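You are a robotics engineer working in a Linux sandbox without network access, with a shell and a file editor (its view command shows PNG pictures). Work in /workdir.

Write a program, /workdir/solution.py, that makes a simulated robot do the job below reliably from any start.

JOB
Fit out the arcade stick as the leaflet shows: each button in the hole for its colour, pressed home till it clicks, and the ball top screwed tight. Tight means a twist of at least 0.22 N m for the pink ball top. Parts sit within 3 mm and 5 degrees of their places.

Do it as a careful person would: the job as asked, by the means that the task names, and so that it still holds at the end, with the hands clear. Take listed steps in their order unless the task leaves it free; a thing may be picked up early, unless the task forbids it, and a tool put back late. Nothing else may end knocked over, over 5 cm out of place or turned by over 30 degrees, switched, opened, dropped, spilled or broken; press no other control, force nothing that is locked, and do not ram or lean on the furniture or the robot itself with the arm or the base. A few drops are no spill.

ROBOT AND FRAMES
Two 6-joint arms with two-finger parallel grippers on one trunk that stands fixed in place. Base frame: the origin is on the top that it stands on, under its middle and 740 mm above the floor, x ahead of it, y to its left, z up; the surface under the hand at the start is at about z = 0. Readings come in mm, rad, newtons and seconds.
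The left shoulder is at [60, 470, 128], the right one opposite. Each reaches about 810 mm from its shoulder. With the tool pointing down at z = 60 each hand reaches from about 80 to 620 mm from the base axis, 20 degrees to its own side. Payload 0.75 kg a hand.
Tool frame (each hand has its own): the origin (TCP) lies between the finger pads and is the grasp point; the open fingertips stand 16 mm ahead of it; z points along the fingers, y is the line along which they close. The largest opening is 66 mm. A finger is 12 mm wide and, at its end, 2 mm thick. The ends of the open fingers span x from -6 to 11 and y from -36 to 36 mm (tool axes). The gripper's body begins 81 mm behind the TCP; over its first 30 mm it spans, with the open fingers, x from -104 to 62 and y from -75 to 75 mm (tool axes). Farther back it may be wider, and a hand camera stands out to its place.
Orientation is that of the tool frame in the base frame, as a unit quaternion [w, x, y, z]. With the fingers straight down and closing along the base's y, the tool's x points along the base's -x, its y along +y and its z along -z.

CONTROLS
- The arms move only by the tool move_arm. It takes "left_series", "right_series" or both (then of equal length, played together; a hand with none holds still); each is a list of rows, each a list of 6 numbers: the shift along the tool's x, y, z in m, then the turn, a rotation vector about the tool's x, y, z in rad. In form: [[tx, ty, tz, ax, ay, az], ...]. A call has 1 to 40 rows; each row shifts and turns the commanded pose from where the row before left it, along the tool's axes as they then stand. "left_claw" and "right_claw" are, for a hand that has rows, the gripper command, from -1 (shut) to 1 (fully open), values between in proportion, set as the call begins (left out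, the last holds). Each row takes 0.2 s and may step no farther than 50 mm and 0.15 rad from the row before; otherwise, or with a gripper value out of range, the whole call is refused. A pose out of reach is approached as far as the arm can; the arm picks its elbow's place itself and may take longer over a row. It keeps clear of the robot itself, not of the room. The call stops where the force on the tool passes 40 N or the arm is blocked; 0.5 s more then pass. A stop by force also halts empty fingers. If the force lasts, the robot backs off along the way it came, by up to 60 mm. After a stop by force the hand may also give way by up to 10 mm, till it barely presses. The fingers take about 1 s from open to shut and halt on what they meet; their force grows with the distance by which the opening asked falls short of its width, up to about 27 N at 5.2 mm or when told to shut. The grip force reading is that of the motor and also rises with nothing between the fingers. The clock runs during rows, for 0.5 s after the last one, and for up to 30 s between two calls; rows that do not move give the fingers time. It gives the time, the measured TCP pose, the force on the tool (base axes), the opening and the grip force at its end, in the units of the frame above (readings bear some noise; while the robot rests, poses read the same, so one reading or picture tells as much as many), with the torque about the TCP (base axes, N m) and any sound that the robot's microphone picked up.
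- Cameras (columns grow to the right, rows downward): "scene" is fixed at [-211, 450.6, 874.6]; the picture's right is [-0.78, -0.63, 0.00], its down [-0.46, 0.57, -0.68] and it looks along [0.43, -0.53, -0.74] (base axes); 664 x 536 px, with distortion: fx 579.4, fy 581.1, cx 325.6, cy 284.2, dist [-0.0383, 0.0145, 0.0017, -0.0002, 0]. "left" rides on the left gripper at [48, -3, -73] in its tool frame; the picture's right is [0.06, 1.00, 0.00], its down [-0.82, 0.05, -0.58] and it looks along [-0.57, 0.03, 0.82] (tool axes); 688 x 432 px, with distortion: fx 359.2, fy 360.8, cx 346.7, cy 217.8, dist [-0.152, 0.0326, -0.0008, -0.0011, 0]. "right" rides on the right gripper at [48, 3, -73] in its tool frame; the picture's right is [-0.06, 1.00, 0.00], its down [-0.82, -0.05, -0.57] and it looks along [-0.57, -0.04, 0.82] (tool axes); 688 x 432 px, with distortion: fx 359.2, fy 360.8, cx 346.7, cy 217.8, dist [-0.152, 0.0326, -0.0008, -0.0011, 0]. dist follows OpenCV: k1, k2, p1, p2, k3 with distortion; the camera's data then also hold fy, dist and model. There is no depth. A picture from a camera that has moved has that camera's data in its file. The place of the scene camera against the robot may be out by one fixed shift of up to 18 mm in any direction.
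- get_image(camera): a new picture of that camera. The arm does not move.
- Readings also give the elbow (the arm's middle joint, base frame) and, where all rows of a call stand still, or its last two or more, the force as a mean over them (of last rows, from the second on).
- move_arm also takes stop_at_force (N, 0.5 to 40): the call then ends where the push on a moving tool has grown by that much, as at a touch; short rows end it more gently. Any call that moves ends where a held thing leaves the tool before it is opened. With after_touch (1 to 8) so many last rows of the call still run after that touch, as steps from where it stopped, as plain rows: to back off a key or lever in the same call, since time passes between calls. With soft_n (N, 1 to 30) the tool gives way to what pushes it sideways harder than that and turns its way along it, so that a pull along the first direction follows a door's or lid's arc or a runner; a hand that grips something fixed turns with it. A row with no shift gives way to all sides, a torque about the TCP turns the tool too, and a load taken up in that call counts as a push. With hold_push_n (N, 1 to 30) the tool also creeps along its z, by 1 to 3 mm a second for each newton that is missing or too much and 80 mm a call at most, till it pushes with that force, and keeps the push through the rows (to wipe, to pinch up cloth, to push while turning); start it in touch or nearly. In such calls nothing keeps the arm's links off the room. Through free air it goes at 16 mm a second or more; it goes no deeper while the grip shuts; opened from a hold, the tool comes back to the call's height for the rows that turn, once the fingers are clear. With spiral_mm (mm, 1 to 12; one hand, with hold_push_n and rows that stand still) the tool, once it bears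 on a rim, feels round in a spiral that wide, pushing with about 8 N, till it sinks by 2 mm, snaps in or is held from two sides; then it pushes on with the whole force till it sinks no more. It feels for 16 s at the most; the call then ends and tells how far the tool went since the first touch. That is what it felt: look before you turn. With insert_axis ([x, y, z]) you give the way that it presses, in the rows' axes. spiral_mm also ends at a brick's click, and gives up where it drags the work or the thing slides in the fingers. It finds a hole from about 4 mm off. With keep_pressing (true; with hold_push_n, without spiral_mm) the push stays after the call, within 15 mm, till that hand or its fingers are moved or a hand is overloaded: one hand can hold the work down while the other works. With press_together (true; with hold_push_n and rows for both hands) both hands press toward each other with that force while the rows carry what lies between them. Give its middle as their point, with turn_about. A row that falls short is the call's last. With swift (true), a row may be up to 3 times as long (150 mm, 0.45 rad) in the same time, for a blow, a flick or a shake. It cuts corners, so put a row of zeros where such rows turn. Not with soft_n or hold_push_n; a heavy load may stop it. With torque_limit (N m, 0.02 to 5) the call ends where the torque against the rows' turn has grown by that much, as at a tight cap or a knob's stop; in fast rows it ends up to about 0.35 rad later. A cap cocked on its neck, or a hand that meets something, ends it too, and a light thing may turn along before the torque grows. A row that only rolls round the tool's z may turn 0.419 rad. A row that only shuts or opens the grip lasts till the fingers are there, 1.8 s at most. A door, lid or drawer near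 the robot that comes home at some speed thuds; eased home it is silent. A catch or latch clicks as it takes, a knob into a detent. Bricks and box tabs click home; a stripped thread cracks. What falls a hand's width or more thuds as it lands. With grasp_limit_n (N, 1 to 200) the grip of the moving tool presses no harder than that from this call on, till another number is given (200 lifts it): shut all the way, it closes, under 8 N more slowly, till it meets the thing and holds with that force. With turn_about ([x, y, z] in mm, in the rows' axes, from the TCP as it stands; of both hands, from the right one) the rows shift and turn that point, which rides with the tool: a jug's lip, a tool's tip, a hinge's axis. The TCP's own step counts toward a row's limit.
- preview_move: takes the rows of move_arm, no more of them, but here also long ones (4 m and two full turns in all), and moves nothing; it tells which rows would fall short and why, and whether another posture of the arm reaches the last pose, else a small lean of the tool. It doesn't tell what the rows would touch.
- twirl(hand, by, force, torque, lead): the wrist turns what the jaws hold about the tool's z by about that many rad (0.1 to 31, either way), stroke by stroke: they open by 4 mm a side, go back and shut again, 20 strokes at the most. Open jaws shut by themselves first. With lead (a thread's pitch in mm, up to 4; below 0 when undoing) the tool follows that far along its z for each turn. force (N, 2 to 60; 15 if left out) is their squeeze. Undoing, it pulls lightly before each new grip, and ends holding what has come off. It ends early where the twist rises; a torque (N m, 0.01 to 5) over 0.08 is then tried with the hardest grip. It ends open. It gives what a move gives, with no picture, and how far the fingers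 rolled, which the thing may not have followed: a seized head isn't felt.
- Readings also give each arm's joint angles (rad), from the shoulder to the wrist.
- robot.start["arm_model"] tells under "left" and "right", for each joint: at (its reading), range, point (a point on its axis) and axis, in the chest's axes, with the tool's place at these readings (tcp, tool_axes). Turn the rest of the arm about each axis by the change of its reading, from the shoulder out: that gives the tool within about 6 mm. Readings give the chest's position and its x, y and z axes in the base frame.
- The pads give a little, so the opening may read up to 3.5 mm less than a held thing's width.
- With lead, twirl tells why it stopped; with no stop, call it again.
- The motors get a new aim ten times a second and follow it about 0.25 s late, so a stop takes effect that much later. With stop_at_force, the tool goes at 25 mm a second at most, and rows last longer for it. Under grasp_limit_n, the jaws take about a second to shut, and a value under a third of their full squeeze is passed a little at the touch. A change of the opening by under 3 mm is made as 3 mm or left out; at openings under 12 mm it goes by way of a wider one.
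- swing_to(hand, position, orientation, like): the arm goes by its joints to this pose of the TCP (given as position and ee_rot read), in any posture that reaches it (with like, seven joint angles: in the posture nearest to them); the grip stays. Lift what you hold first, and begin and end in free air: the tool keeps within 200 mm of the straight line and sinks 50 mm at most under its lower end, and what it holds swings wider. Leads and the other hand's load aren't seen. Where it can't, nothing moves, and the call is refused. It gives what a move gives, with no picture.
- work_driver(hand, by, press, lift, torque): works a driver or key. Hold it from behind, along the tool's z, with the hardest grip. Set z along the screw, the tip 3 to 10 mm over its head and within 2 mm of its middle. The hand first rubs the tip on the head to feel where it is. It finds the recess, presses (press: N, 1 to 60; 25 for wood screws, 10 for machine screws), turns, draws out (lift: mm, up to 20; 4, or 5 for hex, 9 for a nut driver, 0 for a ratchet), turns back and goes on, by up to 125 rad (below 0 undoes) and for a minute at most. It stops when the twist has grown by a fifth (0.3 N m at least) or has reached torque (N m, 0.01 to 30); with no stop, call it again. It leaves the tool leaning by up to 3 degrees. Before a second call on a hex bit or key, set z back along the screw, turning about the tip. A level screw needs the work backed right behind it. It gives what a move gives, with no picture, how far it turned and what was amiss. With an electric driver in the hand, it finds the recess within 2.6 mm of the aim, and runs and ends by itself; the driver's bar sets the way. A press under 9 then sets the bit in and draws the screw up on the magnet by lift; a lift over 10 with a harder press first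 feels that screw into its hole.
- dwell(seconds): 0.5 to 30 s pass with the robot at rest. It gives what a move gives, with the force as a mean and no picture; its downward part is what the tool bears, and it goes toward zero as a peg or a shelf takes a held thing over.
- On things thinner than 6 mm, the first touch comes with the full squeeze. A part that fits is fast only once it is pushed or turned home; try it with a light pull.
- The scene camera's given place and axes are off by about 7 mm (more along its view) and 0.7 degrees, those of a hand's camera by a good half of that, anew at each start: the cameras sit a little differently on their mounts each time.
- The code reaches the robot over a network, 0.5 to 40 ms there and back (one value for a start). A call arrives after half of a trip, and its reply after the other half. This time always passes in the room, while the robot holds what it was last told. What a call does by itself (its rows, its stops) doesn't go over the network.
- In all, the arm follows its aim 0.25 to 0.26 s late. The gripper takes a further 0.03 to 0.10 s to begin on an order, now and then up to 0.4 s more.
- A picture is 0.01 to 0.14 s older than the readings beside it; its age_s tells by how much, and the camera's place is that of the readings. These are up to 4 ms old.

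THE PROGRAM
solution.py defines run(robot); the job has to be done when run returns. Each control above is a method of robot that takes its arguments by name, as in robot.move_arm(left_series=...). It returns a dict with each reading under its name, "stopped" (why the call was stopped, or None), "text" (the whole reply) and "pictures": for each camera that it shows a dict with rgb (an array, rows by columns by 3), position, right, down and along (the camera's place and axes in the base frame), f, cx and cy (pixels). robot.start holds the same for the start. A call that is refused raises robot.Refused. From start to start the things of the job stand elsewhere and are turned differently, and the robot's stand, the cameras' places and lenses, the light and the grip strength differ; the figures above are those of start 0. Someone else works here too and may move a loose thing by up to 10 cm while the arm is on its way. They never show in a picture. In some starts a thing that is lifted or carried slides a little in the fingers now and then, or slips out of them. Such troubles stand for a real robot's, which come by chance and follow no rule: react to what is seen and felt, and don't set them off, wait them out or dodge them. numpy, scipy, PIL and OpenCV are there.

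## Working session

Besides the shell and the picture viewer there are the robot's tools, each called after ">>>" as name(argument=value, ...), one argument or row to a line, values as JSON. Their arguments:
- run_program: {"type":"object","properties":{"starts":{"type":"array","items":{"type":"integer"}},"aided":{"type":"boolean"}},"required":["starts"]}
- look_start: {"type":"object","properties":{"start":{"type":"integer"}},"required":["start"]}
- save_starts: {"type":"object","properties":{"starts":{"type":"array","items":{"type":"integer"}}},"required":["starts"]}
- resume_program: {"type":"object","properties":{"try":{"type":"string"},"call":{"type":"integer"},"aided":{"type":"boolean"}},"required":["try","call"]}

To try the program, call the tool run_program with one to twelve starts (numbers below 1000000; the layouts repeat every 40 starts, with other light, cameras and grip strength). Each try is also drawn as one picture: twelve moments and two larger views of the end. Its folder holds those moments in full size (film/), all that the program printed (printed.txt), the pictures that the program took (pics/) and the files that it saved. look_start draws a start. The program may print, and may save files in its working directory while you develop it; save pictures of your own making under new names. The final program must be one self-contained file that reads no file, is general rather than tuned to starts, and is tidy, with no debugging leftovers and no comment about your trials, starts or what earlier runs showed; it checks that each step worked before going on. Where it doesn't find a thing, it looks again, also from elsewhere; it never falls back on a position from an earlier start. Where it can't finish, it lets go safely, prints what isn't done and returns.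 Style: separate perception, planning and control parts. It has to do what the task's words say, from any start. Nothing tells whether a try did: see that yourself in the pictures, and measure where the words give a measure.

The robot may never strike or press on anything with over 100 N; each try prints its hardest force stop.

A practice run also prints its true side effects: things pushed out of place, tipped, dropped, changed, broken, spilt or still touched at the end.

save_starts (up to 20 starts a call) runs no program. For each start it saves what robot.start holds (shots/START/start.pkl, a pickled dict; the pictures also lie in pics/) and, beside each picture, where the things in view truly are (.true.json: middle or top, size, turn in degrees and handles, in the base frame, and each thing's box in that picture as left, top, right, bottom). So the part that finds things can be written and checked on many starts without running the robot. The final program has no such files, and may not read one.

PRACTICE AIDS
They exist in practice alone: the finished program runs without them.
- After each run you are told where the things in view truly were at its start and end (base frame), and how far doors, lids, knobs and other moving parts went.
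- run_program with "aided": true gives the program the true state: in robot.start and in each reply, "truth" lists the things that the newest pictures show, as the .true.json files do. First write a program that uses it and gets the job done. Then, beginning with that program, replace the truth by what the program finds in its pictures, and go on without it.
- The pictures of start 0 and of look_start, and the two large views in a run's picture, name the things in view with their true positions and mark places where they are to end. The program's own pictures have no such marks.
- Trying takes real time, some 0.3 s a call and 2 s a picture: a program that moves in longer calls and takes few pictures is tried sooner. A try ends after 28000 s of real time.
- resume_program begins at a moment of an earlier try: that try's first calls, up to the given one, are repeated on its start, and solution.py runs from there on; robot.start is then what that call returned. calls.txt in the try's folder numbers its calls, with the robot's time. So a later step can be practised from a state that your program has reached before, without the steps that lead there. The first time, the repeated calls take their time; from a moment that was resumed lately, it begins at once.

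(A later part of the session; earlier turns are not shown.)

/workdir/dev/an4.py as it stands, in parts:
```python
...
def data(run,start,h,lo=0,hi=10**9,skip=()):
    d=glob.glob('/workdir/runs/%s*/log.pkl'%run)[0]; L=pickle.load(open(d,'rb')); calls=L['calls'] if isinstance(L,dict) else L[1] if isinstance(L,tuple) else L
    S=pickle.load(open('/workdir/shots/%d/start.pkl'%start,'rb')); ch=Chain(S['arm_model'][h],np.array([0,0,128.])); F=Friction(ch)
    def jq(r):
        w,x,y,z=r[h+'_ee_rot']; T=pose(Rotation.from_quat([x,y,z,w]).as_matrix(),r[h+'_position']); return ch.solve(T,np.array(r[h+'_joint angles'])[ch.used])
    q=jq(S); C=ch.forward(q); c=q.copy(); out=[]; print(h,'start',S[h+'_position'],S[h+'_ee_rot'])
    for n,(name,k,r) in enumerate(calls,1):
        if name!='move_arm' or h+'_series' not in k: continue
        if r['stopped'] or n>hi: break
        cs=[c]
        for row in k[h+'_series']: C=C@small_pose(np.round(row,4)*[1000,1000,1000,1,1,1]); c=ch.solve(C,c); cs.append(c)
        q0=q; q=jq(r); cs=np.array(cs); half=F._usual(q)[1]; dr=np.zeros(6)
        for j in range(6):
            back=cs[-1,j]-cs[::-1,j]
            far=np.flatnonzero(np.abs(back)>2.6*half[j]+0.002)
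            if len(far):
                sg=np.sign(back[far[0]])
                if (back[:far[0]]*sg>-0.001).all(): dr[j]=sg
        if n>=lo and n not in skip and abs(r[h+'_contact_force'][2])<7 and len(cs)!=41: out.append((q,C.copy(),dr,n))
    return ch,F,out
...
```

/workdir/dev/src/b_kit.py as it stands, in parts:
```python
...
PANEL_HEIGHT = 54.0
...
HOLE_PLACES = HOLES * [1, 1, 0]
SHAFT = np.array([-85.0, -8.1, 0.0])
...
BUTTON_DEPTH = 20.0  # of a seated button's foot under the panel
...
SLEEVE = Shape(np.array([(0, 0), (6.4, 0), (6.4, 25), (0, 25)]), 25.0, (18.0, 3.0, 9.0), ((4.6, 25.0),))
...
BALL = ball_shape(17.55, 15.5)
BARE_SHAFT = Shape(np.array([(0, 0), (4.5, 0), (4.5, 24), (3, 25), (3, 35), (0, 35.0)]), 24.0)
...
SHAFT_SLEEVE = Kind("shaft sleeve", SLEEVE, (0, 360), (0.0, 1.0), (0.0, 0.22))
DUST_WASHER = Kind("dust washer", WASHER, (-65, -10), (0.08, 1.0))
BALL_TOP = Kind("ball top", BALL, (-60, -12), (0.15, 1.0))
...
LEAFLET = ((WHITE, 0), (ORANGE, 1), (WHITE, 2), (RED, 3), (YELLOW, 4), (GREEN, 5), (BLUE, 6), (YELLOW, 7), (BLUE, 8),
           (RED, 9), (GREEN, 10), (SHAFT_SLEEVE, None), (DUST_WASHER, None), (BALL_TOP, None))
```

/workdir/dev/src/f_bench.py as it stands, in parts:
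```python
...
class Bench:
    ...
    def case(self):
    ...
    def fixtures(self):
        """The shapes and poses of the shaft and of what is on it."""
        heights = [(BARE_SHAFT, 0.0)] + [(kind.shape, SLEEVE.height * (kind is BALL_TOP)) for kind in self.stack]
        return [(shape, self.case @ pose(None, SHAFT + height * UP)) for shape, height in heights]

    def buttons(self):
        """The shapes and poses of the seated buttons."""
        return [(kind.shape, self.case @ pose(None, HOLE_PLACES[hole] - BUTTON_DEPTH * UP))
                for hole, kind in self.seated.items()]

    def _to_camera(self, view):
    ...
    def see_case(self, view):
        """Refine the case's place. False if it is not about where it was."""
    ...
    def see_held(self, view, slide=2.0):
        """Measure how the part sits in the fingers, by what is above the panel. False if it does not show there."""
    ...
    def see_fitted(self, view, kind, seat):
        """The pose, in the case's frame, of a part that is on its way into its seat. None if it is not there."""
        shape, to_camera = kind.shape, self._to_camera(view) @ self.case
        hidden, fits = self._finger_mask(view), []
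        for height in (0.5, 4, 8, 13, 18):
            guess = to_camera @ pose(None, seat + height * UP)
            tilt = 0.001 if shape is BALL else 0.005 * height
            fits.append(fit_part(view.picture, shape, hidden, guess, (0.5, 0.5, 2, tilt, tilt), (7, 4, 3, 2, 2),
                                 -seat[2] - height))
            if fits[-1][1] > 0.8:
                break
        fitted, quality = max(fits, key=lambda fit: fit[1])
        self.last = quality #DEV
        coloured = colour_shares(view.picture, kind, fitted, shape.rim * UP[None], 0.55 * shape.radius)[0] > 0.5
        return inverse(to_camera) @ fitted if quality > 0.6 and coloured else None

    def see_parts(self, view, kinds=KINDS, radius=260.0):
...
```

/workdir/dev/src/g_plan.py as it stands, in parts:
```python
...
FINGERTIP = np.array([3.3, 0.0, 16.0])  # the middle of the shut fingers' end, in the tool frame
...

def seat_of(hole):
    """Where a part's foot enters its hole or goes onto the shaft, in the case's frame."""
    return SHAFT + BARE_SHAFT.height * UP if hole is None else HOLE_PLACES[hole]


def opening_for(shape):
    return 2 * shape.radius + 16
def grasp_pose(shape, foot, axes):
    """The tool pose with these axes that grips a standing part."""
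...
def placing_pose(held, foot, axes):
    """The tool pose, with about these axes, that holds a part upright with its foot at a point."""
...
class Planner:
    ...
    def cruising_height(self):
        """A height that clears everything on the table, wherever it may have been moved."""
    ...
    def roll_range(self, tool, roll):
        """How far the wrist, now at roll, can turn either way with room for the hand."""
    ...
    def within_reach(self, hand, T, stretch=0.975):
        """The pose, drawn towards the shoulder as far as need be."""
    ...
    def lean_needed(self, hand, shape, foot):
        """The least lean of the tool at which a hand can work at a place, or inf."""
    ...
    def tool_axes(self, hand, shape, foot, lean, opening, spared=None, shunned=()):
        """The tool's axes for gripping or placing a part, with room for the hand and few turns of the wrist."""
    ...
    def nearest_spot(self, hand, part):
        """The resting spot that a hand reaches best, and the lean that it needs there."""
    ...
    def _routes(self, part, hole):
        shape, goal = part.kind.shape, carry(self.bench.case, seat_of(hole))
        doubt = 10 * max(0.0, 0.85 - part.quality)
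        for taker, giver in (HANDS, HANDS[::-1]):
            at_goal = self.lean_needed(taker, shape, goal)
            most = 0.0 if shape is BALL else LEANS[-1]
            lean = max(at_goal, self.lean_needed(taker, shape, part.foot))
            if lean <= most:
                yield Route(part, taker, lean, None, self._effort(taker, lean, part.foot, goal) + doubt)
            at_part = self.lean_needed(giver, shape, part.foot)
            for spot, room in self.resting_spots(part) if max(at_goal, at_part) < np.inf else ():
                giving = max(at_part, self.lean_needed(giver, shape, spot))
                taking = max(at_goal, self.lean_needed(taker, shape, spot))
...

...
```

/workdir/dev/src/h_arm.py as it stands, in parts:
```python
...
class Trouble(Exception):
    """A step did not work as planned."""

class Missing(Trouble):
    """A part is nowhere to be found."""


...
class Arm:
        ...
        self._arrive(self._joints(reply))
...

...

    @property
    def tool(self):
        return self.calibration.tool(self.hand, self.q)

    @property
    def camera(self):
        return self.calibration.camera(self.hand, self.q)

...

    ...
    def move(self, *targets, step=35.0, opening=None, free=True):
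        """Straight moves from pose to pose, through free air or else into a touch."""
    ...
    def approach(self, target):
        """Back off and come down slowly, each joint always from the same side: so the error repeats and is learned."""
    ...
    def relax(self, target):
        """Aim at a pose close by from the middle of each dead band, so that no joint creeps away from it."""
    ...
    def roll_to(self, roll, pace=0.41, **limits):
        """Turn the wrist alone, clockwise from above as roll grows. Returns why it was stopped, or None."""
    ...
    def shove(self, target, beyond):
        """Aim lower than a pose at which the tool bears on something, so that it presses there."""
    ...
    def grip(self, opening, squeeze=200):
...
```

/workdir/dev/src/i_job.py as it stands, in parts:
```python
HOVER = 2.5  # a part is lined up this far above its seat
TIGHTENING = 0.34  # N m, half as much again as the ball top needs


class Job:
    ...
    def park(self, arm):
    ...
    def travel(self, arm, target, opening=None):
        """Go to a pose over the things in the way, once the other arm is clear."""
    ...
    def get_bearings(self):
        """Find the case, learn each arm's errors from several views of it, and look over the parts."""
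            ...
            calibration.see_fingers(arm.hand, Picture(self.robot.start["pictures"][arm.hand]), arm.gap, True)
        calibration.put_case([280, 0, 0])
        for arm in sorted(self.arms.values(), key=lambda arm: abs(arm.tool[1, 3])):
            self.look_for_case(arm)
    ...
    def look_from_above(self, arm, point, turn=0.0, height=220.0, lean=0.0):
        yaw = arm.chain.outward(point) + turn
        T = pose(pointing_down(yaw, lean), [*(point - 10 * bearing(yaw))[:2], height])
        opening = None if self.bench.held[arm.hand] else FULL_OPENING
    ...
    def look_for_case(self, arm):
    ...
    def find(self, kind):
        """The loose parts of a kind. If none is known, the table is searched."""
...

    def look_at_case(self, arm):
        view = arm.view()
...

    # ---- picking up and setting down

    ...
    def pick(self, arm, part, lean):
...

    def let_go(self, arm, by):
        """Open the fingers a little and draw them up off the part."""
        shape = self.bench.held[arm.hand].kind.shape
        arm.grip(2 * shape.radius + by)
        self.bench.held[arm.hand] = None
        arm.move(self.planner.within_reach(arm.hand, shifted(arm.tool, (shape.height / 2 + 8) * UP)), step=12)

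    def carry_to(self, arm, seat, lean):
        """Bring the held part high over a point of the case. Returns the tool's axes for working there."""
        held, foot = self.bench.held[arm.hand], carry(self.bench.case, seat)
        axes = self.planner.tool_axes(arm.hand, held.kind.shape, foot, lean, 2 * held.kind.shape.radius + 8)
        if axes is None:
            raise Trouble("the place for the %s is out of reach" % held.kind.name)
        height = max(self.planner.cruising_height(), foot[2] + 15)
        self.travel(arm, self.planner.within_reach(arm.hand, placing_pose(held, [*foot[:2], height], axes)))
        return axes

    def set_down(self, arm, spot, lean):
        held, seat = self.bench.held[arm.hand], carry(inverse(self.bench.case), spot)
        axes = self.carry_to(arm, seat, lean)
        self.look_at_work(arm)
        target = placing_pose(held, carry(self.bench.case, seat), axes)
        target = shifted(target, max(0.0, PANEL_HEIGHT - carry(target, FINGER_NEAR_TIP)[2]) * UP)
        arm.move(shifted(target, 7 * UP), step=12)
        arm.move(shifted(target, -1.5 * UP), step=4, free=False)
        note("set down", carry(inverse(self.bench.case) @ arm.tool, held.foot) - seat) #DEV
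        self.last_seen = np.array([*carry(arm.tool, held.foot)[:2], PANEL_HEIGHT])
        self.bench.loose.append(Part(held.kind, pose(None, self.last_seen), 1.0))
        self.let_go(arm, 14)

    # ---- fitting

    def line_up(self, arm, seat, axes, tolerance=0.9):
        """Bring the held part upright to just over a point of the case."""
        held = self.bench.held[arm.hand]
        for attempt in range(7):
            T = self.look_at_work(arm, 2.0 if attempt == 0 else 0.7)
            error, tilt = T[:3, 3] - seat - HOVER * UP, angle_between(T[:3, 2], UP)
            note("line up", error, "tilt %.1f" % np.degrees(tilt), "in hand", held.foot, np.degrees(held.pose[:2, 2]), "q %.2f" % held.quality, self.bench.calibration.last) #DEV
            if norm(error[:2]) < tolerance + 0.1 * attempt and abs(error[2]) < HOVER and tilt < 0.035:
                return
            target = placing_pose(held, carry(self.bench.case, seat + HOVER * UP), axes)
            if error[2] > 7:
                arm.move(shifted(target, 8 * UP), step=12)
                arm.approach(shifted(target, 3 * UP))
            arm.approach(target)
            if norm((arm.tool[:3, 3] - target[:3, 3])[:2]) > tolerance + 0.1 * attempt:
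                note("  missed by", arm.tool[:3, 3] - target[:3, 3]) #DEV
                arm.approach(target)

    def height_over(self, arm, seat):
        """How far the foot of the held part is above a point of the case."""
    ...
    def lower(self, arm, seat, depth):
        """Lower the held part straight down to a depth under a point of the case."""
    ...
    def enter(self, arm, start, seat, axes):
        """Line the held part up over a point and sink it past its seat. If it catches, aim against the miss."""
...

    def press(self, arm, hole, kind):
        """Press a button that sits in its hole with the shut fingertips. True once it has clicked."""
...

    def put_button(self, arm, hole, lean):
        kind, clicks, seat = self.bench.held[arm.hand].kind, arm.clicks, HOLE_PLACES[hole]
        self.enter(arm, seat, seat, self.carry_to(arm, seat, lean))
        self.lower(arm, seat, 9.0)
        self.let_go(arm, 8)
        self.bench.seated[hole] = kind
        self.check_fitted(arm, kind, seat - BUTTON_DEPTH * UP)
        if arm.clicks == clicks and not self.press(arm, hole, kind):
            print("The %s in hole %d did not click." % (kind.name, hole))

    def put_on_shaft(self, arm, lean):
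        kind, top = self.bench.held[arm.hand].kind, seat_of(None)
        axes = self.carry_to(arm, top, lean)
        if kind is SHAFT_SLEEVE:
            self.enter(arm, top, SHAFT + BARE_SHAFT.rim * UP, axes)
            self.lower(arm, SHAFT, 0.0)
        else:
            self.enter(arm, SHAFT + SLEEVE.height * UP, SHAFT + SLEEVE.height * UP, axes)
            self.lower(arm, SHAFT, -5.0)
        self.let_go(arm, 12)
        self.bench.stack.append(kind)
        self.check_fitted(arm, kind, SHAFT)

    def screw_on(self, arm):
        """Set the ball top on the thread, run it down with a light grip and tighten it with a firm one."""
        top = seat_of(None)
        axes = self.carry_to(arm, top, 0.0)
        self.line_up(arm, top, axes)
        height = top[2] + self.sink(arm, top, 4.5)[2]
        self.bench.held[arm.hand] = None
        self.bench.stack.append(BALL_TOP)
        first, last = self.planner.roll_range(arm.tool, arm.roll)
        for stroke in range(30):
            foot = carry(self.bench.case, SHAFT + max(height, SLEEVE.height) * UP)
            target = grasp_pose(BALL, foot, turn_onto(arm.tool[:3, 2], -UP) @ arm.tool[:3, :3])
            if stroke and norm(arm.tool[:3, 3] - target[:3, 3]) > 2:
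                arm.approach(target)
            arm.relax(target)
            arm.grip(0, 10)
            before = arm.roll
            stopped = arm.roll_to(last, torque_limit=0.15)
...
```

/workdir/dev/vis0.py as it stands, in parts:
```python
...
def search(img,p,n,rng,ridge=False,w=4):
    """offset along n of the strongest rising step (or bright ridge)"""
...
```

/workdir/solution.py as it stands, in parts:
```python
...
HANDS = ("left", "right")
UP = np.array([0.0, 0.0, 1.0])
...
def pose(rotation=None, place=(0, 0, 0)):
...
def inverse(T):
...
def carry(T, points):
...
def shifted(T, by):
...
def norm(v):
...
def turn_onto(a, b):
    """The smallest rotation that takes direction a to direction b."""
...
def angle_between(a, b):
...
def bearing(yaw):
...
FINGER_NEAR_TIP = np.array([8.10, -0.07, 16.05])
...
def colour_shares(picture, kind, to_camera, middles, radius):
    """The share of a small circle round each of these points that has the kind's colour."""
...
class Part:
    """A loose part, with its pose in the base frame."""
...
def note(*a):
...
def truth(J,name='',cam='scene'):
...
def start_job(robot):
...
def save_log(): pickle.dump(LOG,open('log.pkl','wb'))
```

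View /workdir/dev/a.png

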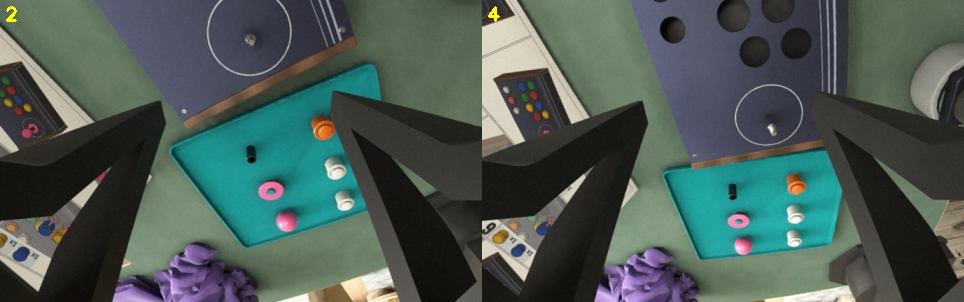

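```bash
cd /workdir && cp -r dev/src dev/src_020 && python3 - <<'E'
def sub(path, old, new):
    s=open(path).read(); assert s.count(old)==1,(path,old,s.count(old)); open(path,'w').write(s.replace(old,new))
def between(path, a, b, new):
    s=open(path).read(); i=s.index(a); j=s.index(b,i) if b else len(s); open(path,'w').write(s[:i]+new+s[j:])
p='dev/src/i_job.py'
sub(p,"TIGHTENING = 0.34  # N m, half as much again as the ball top needs\n",
"""TIGHT = 0.22  # N m
WRIST_FRICTION = 0.05  # N m of a twist reading may be lost in the wrist
""")
sub(p,"        calibration.put_case([280, 0, 0])\n","")
sub(p,"[*(point - 10 * bearing(yaw))[:2], height])","[*(point - 0.2 * height * bearing(yaw))[:2], height])")
between(p,"    def look_at_case(self, arm):","    # ---- picking up",'''    def look_at_case(self, arm, view=None):
        view = view or arm.view()
        if not self.bench.see_case(view):
            self.look_for_case(arm)
            raise CaseMoved("the case is not where it was")
        return view

    def look_at_work(self, arm, slide=2.0):
        """Measure the held part and the case in one picture. Returns the part's pose in the case's frame."""
        view = arm.view()
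        if not self.bench.see_held(view, slide):
            raise Trouble("the part does not show in the fingers")
        self.look_at_case(arm, view)
        return inverse(self.bench.case) @ arm.tool @ self.bench.held[arm.hand].pose

''')
between(p,"    def carry_to(self","    # ---- fitting",'''    def carry_to(self, arm, seat, lean):
        """Bring the held part high over a point of the case. Returns the tool's axes for working there."""
        held = self.bench.held[arm.hand]
        for attempts_left in (2, 1, 0):
            foot = carry(self.bench.case, seat)
            axes = self.planner.tool_axes(arm.hand, held.kind.shape, foot, lean, 2 * held.kind.shape.radius + 8)
            if axes is None:
                raise Trouble("the place for the %s is out of reach" % held.kind.name)
            height = max(self.planner.cruising_height(), foot[2] + 15)
            self.travel(arm, self.planner.within_reach(arm.hand, placing_pose(held, [*foot[:2], height], axes)))
            try:
                self.look_at_work(arm)
                note("carried", "in hand", held.foot, np.degrees(held.pose[:2, 2]), "q %.2f" % held.quality, "gap", arm.gap) #DEV
                return axes
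            except CaseMoved:
                if not attempts_left:
                    raise

    def set_down(self, arm, spot, lean):
        held, seat = self.bench.held[arm.hand], carry(inverse(self.bench.case), spot)
        axes = self.carry_to(arm, seat, lean)
        target = placing_pose(held, carry(self.bench.case, seat), axes)
        target = shifted(target, max(0.0, PANEL_HEIGHT - carry(target, FINGER_NEAR_TIP)[2]) * UP)
        arm.move(shifted(target, 7 * UP), step=12)
        arm.move(shifted(target, -1.5 * UP), step=4, free=False)
        note("set down", carry(inverse(self.bench.case) @ arm.tool, held.foot) - seat) #DEV
        self.last_seen = np.array([*carry(arm.tool, held.foot)[:2], PANEL_HEIGHT])
        self.bench.loose.append(Part(held.kind, pose(None, self.last_seen), 1.0))
        self.let_go(arm, 14)

''')
between(p,"    def line_up(self","    def height_over",'''    def line_up(self, arm, seat, axes, tolerance=0.9):
        """Bring the held part upright to just over a point of the case."""
        held = self.bench.held[arm.hand]
        for attempt in range(6):
            target = placing_pose(held, carry(self.bench.case, seat + HOVER * UP), axes)
            if self.height_over(arm, seat) > HOVER + 7:
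                arm.move(shifted(target, 8 * UP), step=12)
                arm.approach(shifted(target, 3 * UP))
            arm.approach(target)
            if norm((arm.tool[:3, 3] - target[:3, 3])[:2]) > tolerance + 0.1 * attempt:
                note("  missed by", arm.tool[:3, 3] - target[:3, 3]) #DEV
                arm.approach(target)
            T = self.look_at_work(arm, 0.7)
            error, tilt = T[:3, 3] - seat - HOVER * UP, angle_between(T[:3, 2], UP)
            note("line up", error, "tilt %.1f" % np.degrees(tilt), "in hand", held.foot, np.degrees(held.pose[:2, 2]), "q %.2f" % held.quality, self.bench.calibration.last) #DEV
            if norm(error[:2]) < tolerance + 0.1 * (attempt + 1) and abs(error[2]) < HOVER and tilt < 0.035:
                return

''')
between(p,"    def press(self",None,'''    def put_button(self, arm, hole, lean):
        kind, seat = self.bench.held[arm.hand].kind, HOLE_PLACES[hole]
        self.enter(arm, seat, seat, self.carry_to(arm, seat, lean))
        self.lower(arm, seat, 9.0)
        self.let_go(arm, 8)
        self.bench.seated[hole] = kind

    def put_on_shaft(self, arm, lean):
        kind, top = self.bench.held[arm.hand].kind, entry_of(None)
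        axes = self.carry_to(arm, top, lean)
        if kind is SHAFT_SLEEVE:
            self.enter(arm, top, SHAFT + BARE_SHAFT.rim * UP, axes)
            self.lower(arm, SHAFT, 0.0)
        elif kind is DUST_WASHER:
            self.enter(arm, SHAFT + SLEEVE.height * UP, SHAFT + SLEEVE.height * UP, axes)
            self.lower(arm, SHAFT, -5.0)
        else:
            self.enter(arm, top, top, axes)
            arm.relax(arm.tool)
            arm.roll_to(self.planner.roll_range(arm.tool, arm.roll)[1], torque_limit=0.12)
        self.let_go(arm, 12)
        self.bench.stack.append(kind)

    # ---- fastening

    def hand_over(self, shape, seat):
        """An arm whose hand stands over a point of the case. If there is none, one is brought there."""
        foot = carry(self.bench.case, seat)
        for arm in self.arms.values():
            if norm((carry(arm.tool, FINGERTIP) - foot)[:2]) < 25:
                return arm
        lean, hand = min((self.planner.lean_needed(hand, shape, foot), hand) for hand in HANDS)
        axes = self.planner.tool_axes(hand, shape, foot, lean, opening_for(shape)) if lean < np.inf else None
        if axes is None:
            raise Trouble("the place is out of reach")
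        self.travel(self.arms[hand], shifted(grasp_pose(shape, foot, axes), 45 * UP), opening_for(shape))
        return self.arms[hand]

    def height_in_seat(self, arm, kind, hole):
        """How far above its seat a part is. If it is not there at all, it counts as loose again."""
        seat = seat_of(kind, hole)
        T = self.bench.see_fitted(self.look_at_case(arm), kind, seat)
        note("fitted", kind.name, self.bench.last, None if T is None else (T[:3, 3] - seat, round(np.degrees(angle_between(T[:3, 2], UP)), 1))) #DEV
        if T is None:
            truth(self, kind.name.split()[0]) #DEV
            return 0.0 #DEV
        return T[2, 3] - seat[2]

    def press(self, kind, hole):
        """Press a button that sits in its hole with the shut fingertips till it clicks."""
        arm = self.hand_over(kind.shape, HOLE_PLACES[hole])
        height = self.height_in_seat(arm, kind, hole)
        top = carry(self.bench.case, seat_of(kind, hole) + kind.shape.height * UP)
        axes = arm.tool[:3, :3]
        touching, clicks = pose(axes, top - axes @ FINGERTIP), arm.clicks
        arm.grip(0)
        arm.move(shifted(touching, (height + 4) * UP), step=5, free=False)
        note("over button", arm.tool[:3, 3] - touching[:3, 3]) #DEV
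        for beyond in (12, 19, 26):
            arm.shove(touching, beyond)
            note("press", beyond, arm.tool[:3, 3] - touching[:3, 3], arm.force, arm.clicks - clicks) #DEV
            if arm.clicks > clicks:
                break
        arm.move(shifted(touching, 15 * UP), step=10)
        if arm.clicks == clicks:
            raise Trouble("the %s did not click" % kind.name)

    def centre_on_ball(self, arm, height):
        """Bring the open fingers round the ball top, whose foot is at a height over its seat."""
        foot = carry(self.bench.case, seat_of(BALL_TOP, None) + height * UP)
        target = grasp_pose(BALL, foot, turn_onto(arm.tool[:3, 2], -UP) @ arm.tool[:3, :3])
        if arm.tool[2, 3] - target[2, 3] > 10:
            arm.move(shifted(target, 5 * UP), step=8, free=False)
        for _ in range(3):
            if norm(arm.tool[:3, 3] - target[:3, 3]) < 2:
                break
            arm.approach(target)
        arm.relax(target)
        note("centred", arm.tool[:3, 3] - target[:3, 3]) #DEV

    def tighten(self, arm):
        """Turn the gripped ball top on in small steps. Returns the greatest twist that it has surely taken."""
        start, twists = arm.tool[:3, 3], [0.0]
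        for _ in range(14):
            arm.roll_to(arm.roll + 0.04)
            twists.append(arm.twist - WRIST_FRICTION)
            if min(twists[-2:]) > 1.3 * TIGHT or norm(arm.tool[:3, 3] - start) > 3:
                break
        note("tighten", np.array(twists) + WRIST_FRICTION, arm.tool[:3, 3] - start, arm.gap, arm.reply[arm.hand + "_grasp_force"]) #DEV
        return np.minimum(twists[1:], twists[:-1]).max()

    def screw_tight(self):
        """Run the ball top down its thread stroke by stroke, and tighten it."""
        arm = self.hand_over(BALL, entry_of(None))
        first, last = self.planner.roll_range(shifted(arm.tool, (PANEL_HEIGHT + 47 - arm.tool[2, 3]) * UP), arm.roll)
        resists, twist = False, 0.0
        for _ in range(20):
            arm.roll_to(first)
            height = self.height_in_seat(arm, BALL_TOP, None)
            self.centre_on_ball(arm, height)
            arm.grip(0)
            if arm.gap < 2 * BALL.radius - 4:
                raise Trouble("the fingers missed the ball top")
            if resists:
                twist = self.tighten(arm)
                resists = twist > 0.1
            else:
                resists = arm.roll_to(last, 0.41 if height > 2 else 0.15, torque_limit=0.12)
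                note("stroke to %.2f" % arm.roll, arm.gap, arm.twist) #DEV
            arm.grip(2 * BALL.radius + 12)
            self.centre_on_ball(arm, height)
            if twist > TIGHT:
                arm.move(self.planner.within_reach(arm.hand, shifted(arm.tool, 30 * UP)), step=12)
                return
        raise Trouble("the ball top does not come tight")

    def fasten(self, kind, hole):
        if hole is not None:
            self.press(kind, hole)
        elif kind is BALL_TOP:
            self.screw_tight()
        else:
            self.height_in_seat(self.hand_over(kind.shape, SHAFT), kind, None)

    # ---- the job

    def advance(self, kind, hole):
        """Take a part of a kind to its place, or else to where the other hand can."""
        route = self.planner.route(self.find(kind), hole)
        if route is None:
            raise Trouble("the %s is out of reach" % kind.name)
        note("ROUTE", kind.name, hole, route.hand, np.degrees(route.lean), route.spot) #DEV
        arm = self.arms[route.hand]
        self.pick(arm, route.part, route.lean)
        if route.spot is not None:
            self.set_down(arm, route.spot, route.lean)
        elif hole is not None:
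            self.put_button(arm, hole, route.lean)
        else:
            self.put_on_shaft(arm, route.lean)

    def empty_hands(self):
        """After trouble: note what has slipped out, and set down what is still held."""
        for arm in self.arms.values():
            held = self.bench.held[arm.hand]
            if held and arm.gap < held.kind.shape.radius:
                self.bench.held[arm.hand], self.last_seen = None, arm.tool[:3, 3]
                note("SLIPPED at", arm.tool[:3, 3]) #DEV
                truth(self, held.kind.name.split()[-2]) #DEV
            elif held:
                self.set_down(arm, *self.planner.nearest_spot(arm.hand, held))

    def fit(self, kind, hole):
        """One step of the leaflet. Returns None, or the trouble that stayed in its way."""
        trouble = None
        for _ in range(10):
            try:
                self.empty_hands()
                if not self.bench.holds(kind, hole):
                    self.advance(kind, hole)
                if self.bench.holds(kind, hole):
                    self.fasten(kind, hole)
                    return None
            except Missing as missing:
                return missing
            except Trouble as new_trouble:
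                trouble = new_trouble
                print("Trying again:", trouble)
        return trouble
''')
p='dev/src/h_arm.py'
sub(p,'''class Missing(Trouble):''','''class CaseMoved(Trouble):
    """The case was found somewhere else."""


class Missing(Trouble):''')
p='dev/src/g_plan.py'
sub(p,'''def seat_of(hole):
    """Where a part's foot enters its hole or goes onto the shaft, in the case's frame."""
    return SHAFT + BARE_SHAFT.height * UP if hole is None else HOLE_PLACES[hole]


''','')
sub(p,"seat_of(hole))","entry_of(hole))")
p='dev/src/b_kit.py'
open(p,'a').write('''

def entry_of(hole):
    """Where a part's foot enters its hole or goes onto the shaft, in the case's frame."""
    return SHAFT + BARE_SHAFT.height * UP if hole is None else HOLE_PLACES[hole]


def seat_of(kind, hole):
    """Where a part's foot ends, in the case's frame."""
    if hole is None:
        return SHAFT + SLEEVE.height * (kind is BALL_TOP) * UP
    return HOLE_PLACES[hole] - BUTTON_DEPTH * UP
''')
p='dev/src/f_bench.py'
sub(p,'''        heights = [(BARE_SHAFT, 0.0)] + [(kind.shape, SLEEVE.height * (kind is BALL_TOP)) for kind in self.stack]
        return [(shape, self.case @ pose(None, SHAFT + height * UP)) for shape, height in heights]
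''','''        seats = [(BARE_SHAFT, SHAFT)] + [(kind.shape, seat_of(kind, None)) for kind in self.stack]
        return [(shape, self.case @ pose(None, seat)) for shape, seat in seats]
''')
sub(p,'''        return [(kind.shape, self.case @ pose(None, HOLE_PLACES[hole] - BUTTON_DEPTH * UP))
                for hole, kind in self.seated.items()]
''','''        return [(kind.shape, self.case @ pose(None, seat_of(kind, hole))) for hole, kind in self.seated.items()]

    def holds(self, kind, hole):
        """Whether a part has been put into this hole, or onto the shaft."""
        return kind in self.stack if hole is None else hole in self.seated
''')
sub(p,'''        self.last = quality #DEV
        coloured = colour_shares(view.picture, kind, fitted, shape.rim * UP[None], 0.55 * shape.radius)[0] > 0.5
        return inverse(to_camera) @ fitted if quality > 0.6 and coloured else None
''','''        colour = colour_shares(view.picture, kind, fitted, shape.rim * UP[None], shape.tinted)[0]
        self.last = "q %.2f colour %.2f" % (quality, colour) #DEV
        return inverse(to_camera) @ fitted if quality > 0.6 and colour > 0.3 else None
''')
p='dev/src/b_kit.py'
sub(p,'''    @property
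    def height(self):''','''    @property
    def tinted(self):
        """The radius of a circle on top that shows the part's colour."""
        return self.radius * (0.87 if self is SLEEVE else 0.55)

    @property
    def height(self):''')
E
sed -i 's/^TEST_LOOSEN=True$//' dev/e10.py
cat > dev/e10.py <<'E'
def run(robot):
    J=start_job(robot)
    try:
        J.get_bearings()
        for kind,hole in LEAFLET:
            t=J.fit(kind,hole)
            if t: print('FAILED',kind.name,hole,t); break
        for a in J.arms.values(): J.park(a)
        truth(J)
    except Exception: traceback.print_exc(file=sys.stdout)
    finally: save_log(); print('.\n'*1100)
E
python3 dev/build.py dev/e10.py; python3 -c "import ast;ast.parse(open('solution.py').read())"; grep -n "seat_of\|entry_of" dev/src/*.py | cut -c1-150
```

```text
dev/src/b_kit.py:89:def entry_of(hole):
dev/src/b_kit.py:94:def seat_of(kind, hole):
dev/src/f_bench.py:35:        seats = [(BARE_SHAFT, SHAFT)] + [(kind.shape, seat_of(kind, None)) for kind in self.stack]
dev/src/f_bench.py:40:        return [(kind.shape, self.case @ pose(None, seat_of(kind, hole))) for hole, kind in self.seated.items()]
dev/src/g_plan.py:160:        shape, goal = part.kind.shape, carry(self.bench.case, entry_of(hole))
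dev/src/i_job.py:248:        kind, top = self.bench.held[arm.hand].kind, entry_of(None)
dev/src/i_job.py:280:        seat = seat_of(kind, hole)
dev/src/i_job.py:292:        top = carry(self.bench.case, seat_of(kind, hole) + kind.shape.height * UP)
dev/src/i_job.py:309:        foot = carry(self.bench.case, seat_of(BALL_TOP, None) + height * UP)
dev/src/i_job.py:333:        arm = self.hand_over(BALL, entry_of(None))
```

```bash
cd /workdir && python3 - <<'E'
def sub(path, old, new):
    s=open(path).read(); assert s.count(old)==1,(path,old,s.count(old)); open(path,'w').write(s.replace(old,new))
p='dev/src/i_job.py'
sub(p,'''            if arm.gap < 2 * BALL.radius - 4:
                raise Trouble("the fingers missed the ball top")
''','''            if arm.gap < 2 * BALL.radius - 4:
                self.draw_off(arm, BALL, 24)
                raise Trouble("the fingers missed the ball top")
''')
sub(p,'''            arm.grip(2 * BALL.radius + 12)
            self.centre_on_ball(arm, height)
            if twist > TIGHT:
                arm.move(self.planner.within_reach(arm.hand, shifted(arm.tool, 30 * UP)), step=12)
                return
''','''            if twist > TIGHT:
                self.draw_off(arm, BALL, 16)
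                return
            arm.grip(2 * BALL.radius + 12)
            self.centre_on_ball(arm, height)
        self.draw_off(arm, BALL, 16)
''')
sub(p,'''    def let_go(self, arm, by):
        """Open the fingers a little and draw them up off the part."""
        shape = self.bench.held[arm.hand].kind.shape
        arm.grip(2 * shape.radius + by)
        self.bench.held[arm.hand] = None
        arm.move(self.planner.within_reach(arm.hand, shifted(arm.tool, (shape.height / 2 + 8) * UP)), step=12)
''','''    def draw_off(self, arm, shape, by):
        """Open the fingers a little wider than a part and draw them up off it."""
        arm.grip(2 * shape.radius + by)
        self.bench.held[arm.hand] = None
        arm.move(self.planner.within_reach(arm.hand, shifted(arm.tool, (shape.height / 2 + 10) * UP)), step=12)
''')
sub(p,"        self.let_go(arm, 14)\n","        self.draw_off(arm, held.kind.shape, 14)\n")
sub(p,"        self.let_go(arm, 8)\n        self.bench.seated[hole] = kind\n","        self.bench.seated[hole] = kind\n        self.draw_off(arm, kind.shape, 8)\n")
sub(p,"        self.let_go(arm, 12)\n        self.bench.stack.append(kind)\n","        self.bench.stack.append(kind)\n        self.draw_off(arm, kind.shape, 12)\n")
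sub('dev/e10.py',"print('.\\n'*1100)","print('='*2100)")
E
python3 dev/build.py dev/e10.py; cat > dev/sm.py <<'E'
"""summary of runs: python3 dev/sm.py 021"""
import re,sys,glob,numpy as np
for d in sorted(glob.glob('/workdir/runs/%s*'%sys.argv[1])):
    L=open(d+'/printed.txt').read().split('\n'); print('==',d.split('/')[-1])
    r=''
    for l in L:
        show=False
        if 'ROUTE' in l: r=l.split('ROUTE')[1].strip()[:30]
        if 'hover' in l:
            m=np.array(l.split('moved')[1].strip(' []').split(),float); show=np.linalg.norm(m[:2])>14
        if 'carried' in l:
            f=np.array(l.split('[')[2].split(']')[0].split(),float); t=np.array(l.split('[')[3].split(']')[0].split(),float)
            lean=float(re.findall(r'(?:left|right) ([\d.]+)',r+' left 0')[0]); 
            z={'red':31.5,'yel':31.5,'gre':31.5,'blu':31.5,'sma':31.5,'sha':27,'dus':14,'bal':22.5}[r[:3]]
            show=abs(f[2]-z)>3 or abs(t[0]+lean)>3 or float(l.split(' q ')[1][:4])<0.8
        if 'fitted' in l:
            show='None' in l or float(l.split(' q ')[1][:4])<0.75
            if not show and 'ball' not in l: show=abs(float(l.split('[')[2].split(']')[0].split(',')[2]))>3
        if 'sunk' in l: show=float(l.split('[')[2].split(']')[0].split()[2])>-3
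        if ' press ' in l and ' press 12 ' not in l: show=True
        if re.search('Trying|FAILED|SLIPPED|tighten|Error|Traceback|\] case ',l): show=True
        if '<<' in l and 'heard: snap' not in l and 'torque grew' not in l: show=True
        if 'truth' in l and 'tilt 0 ' not in l: show=True
        if show: print(re.sub(r'np.float64|array| +(?= )','',l)[:190], '<'+r[:24]+'>' if l.startswith('[') else '')
E
```

```text
(no output)
```

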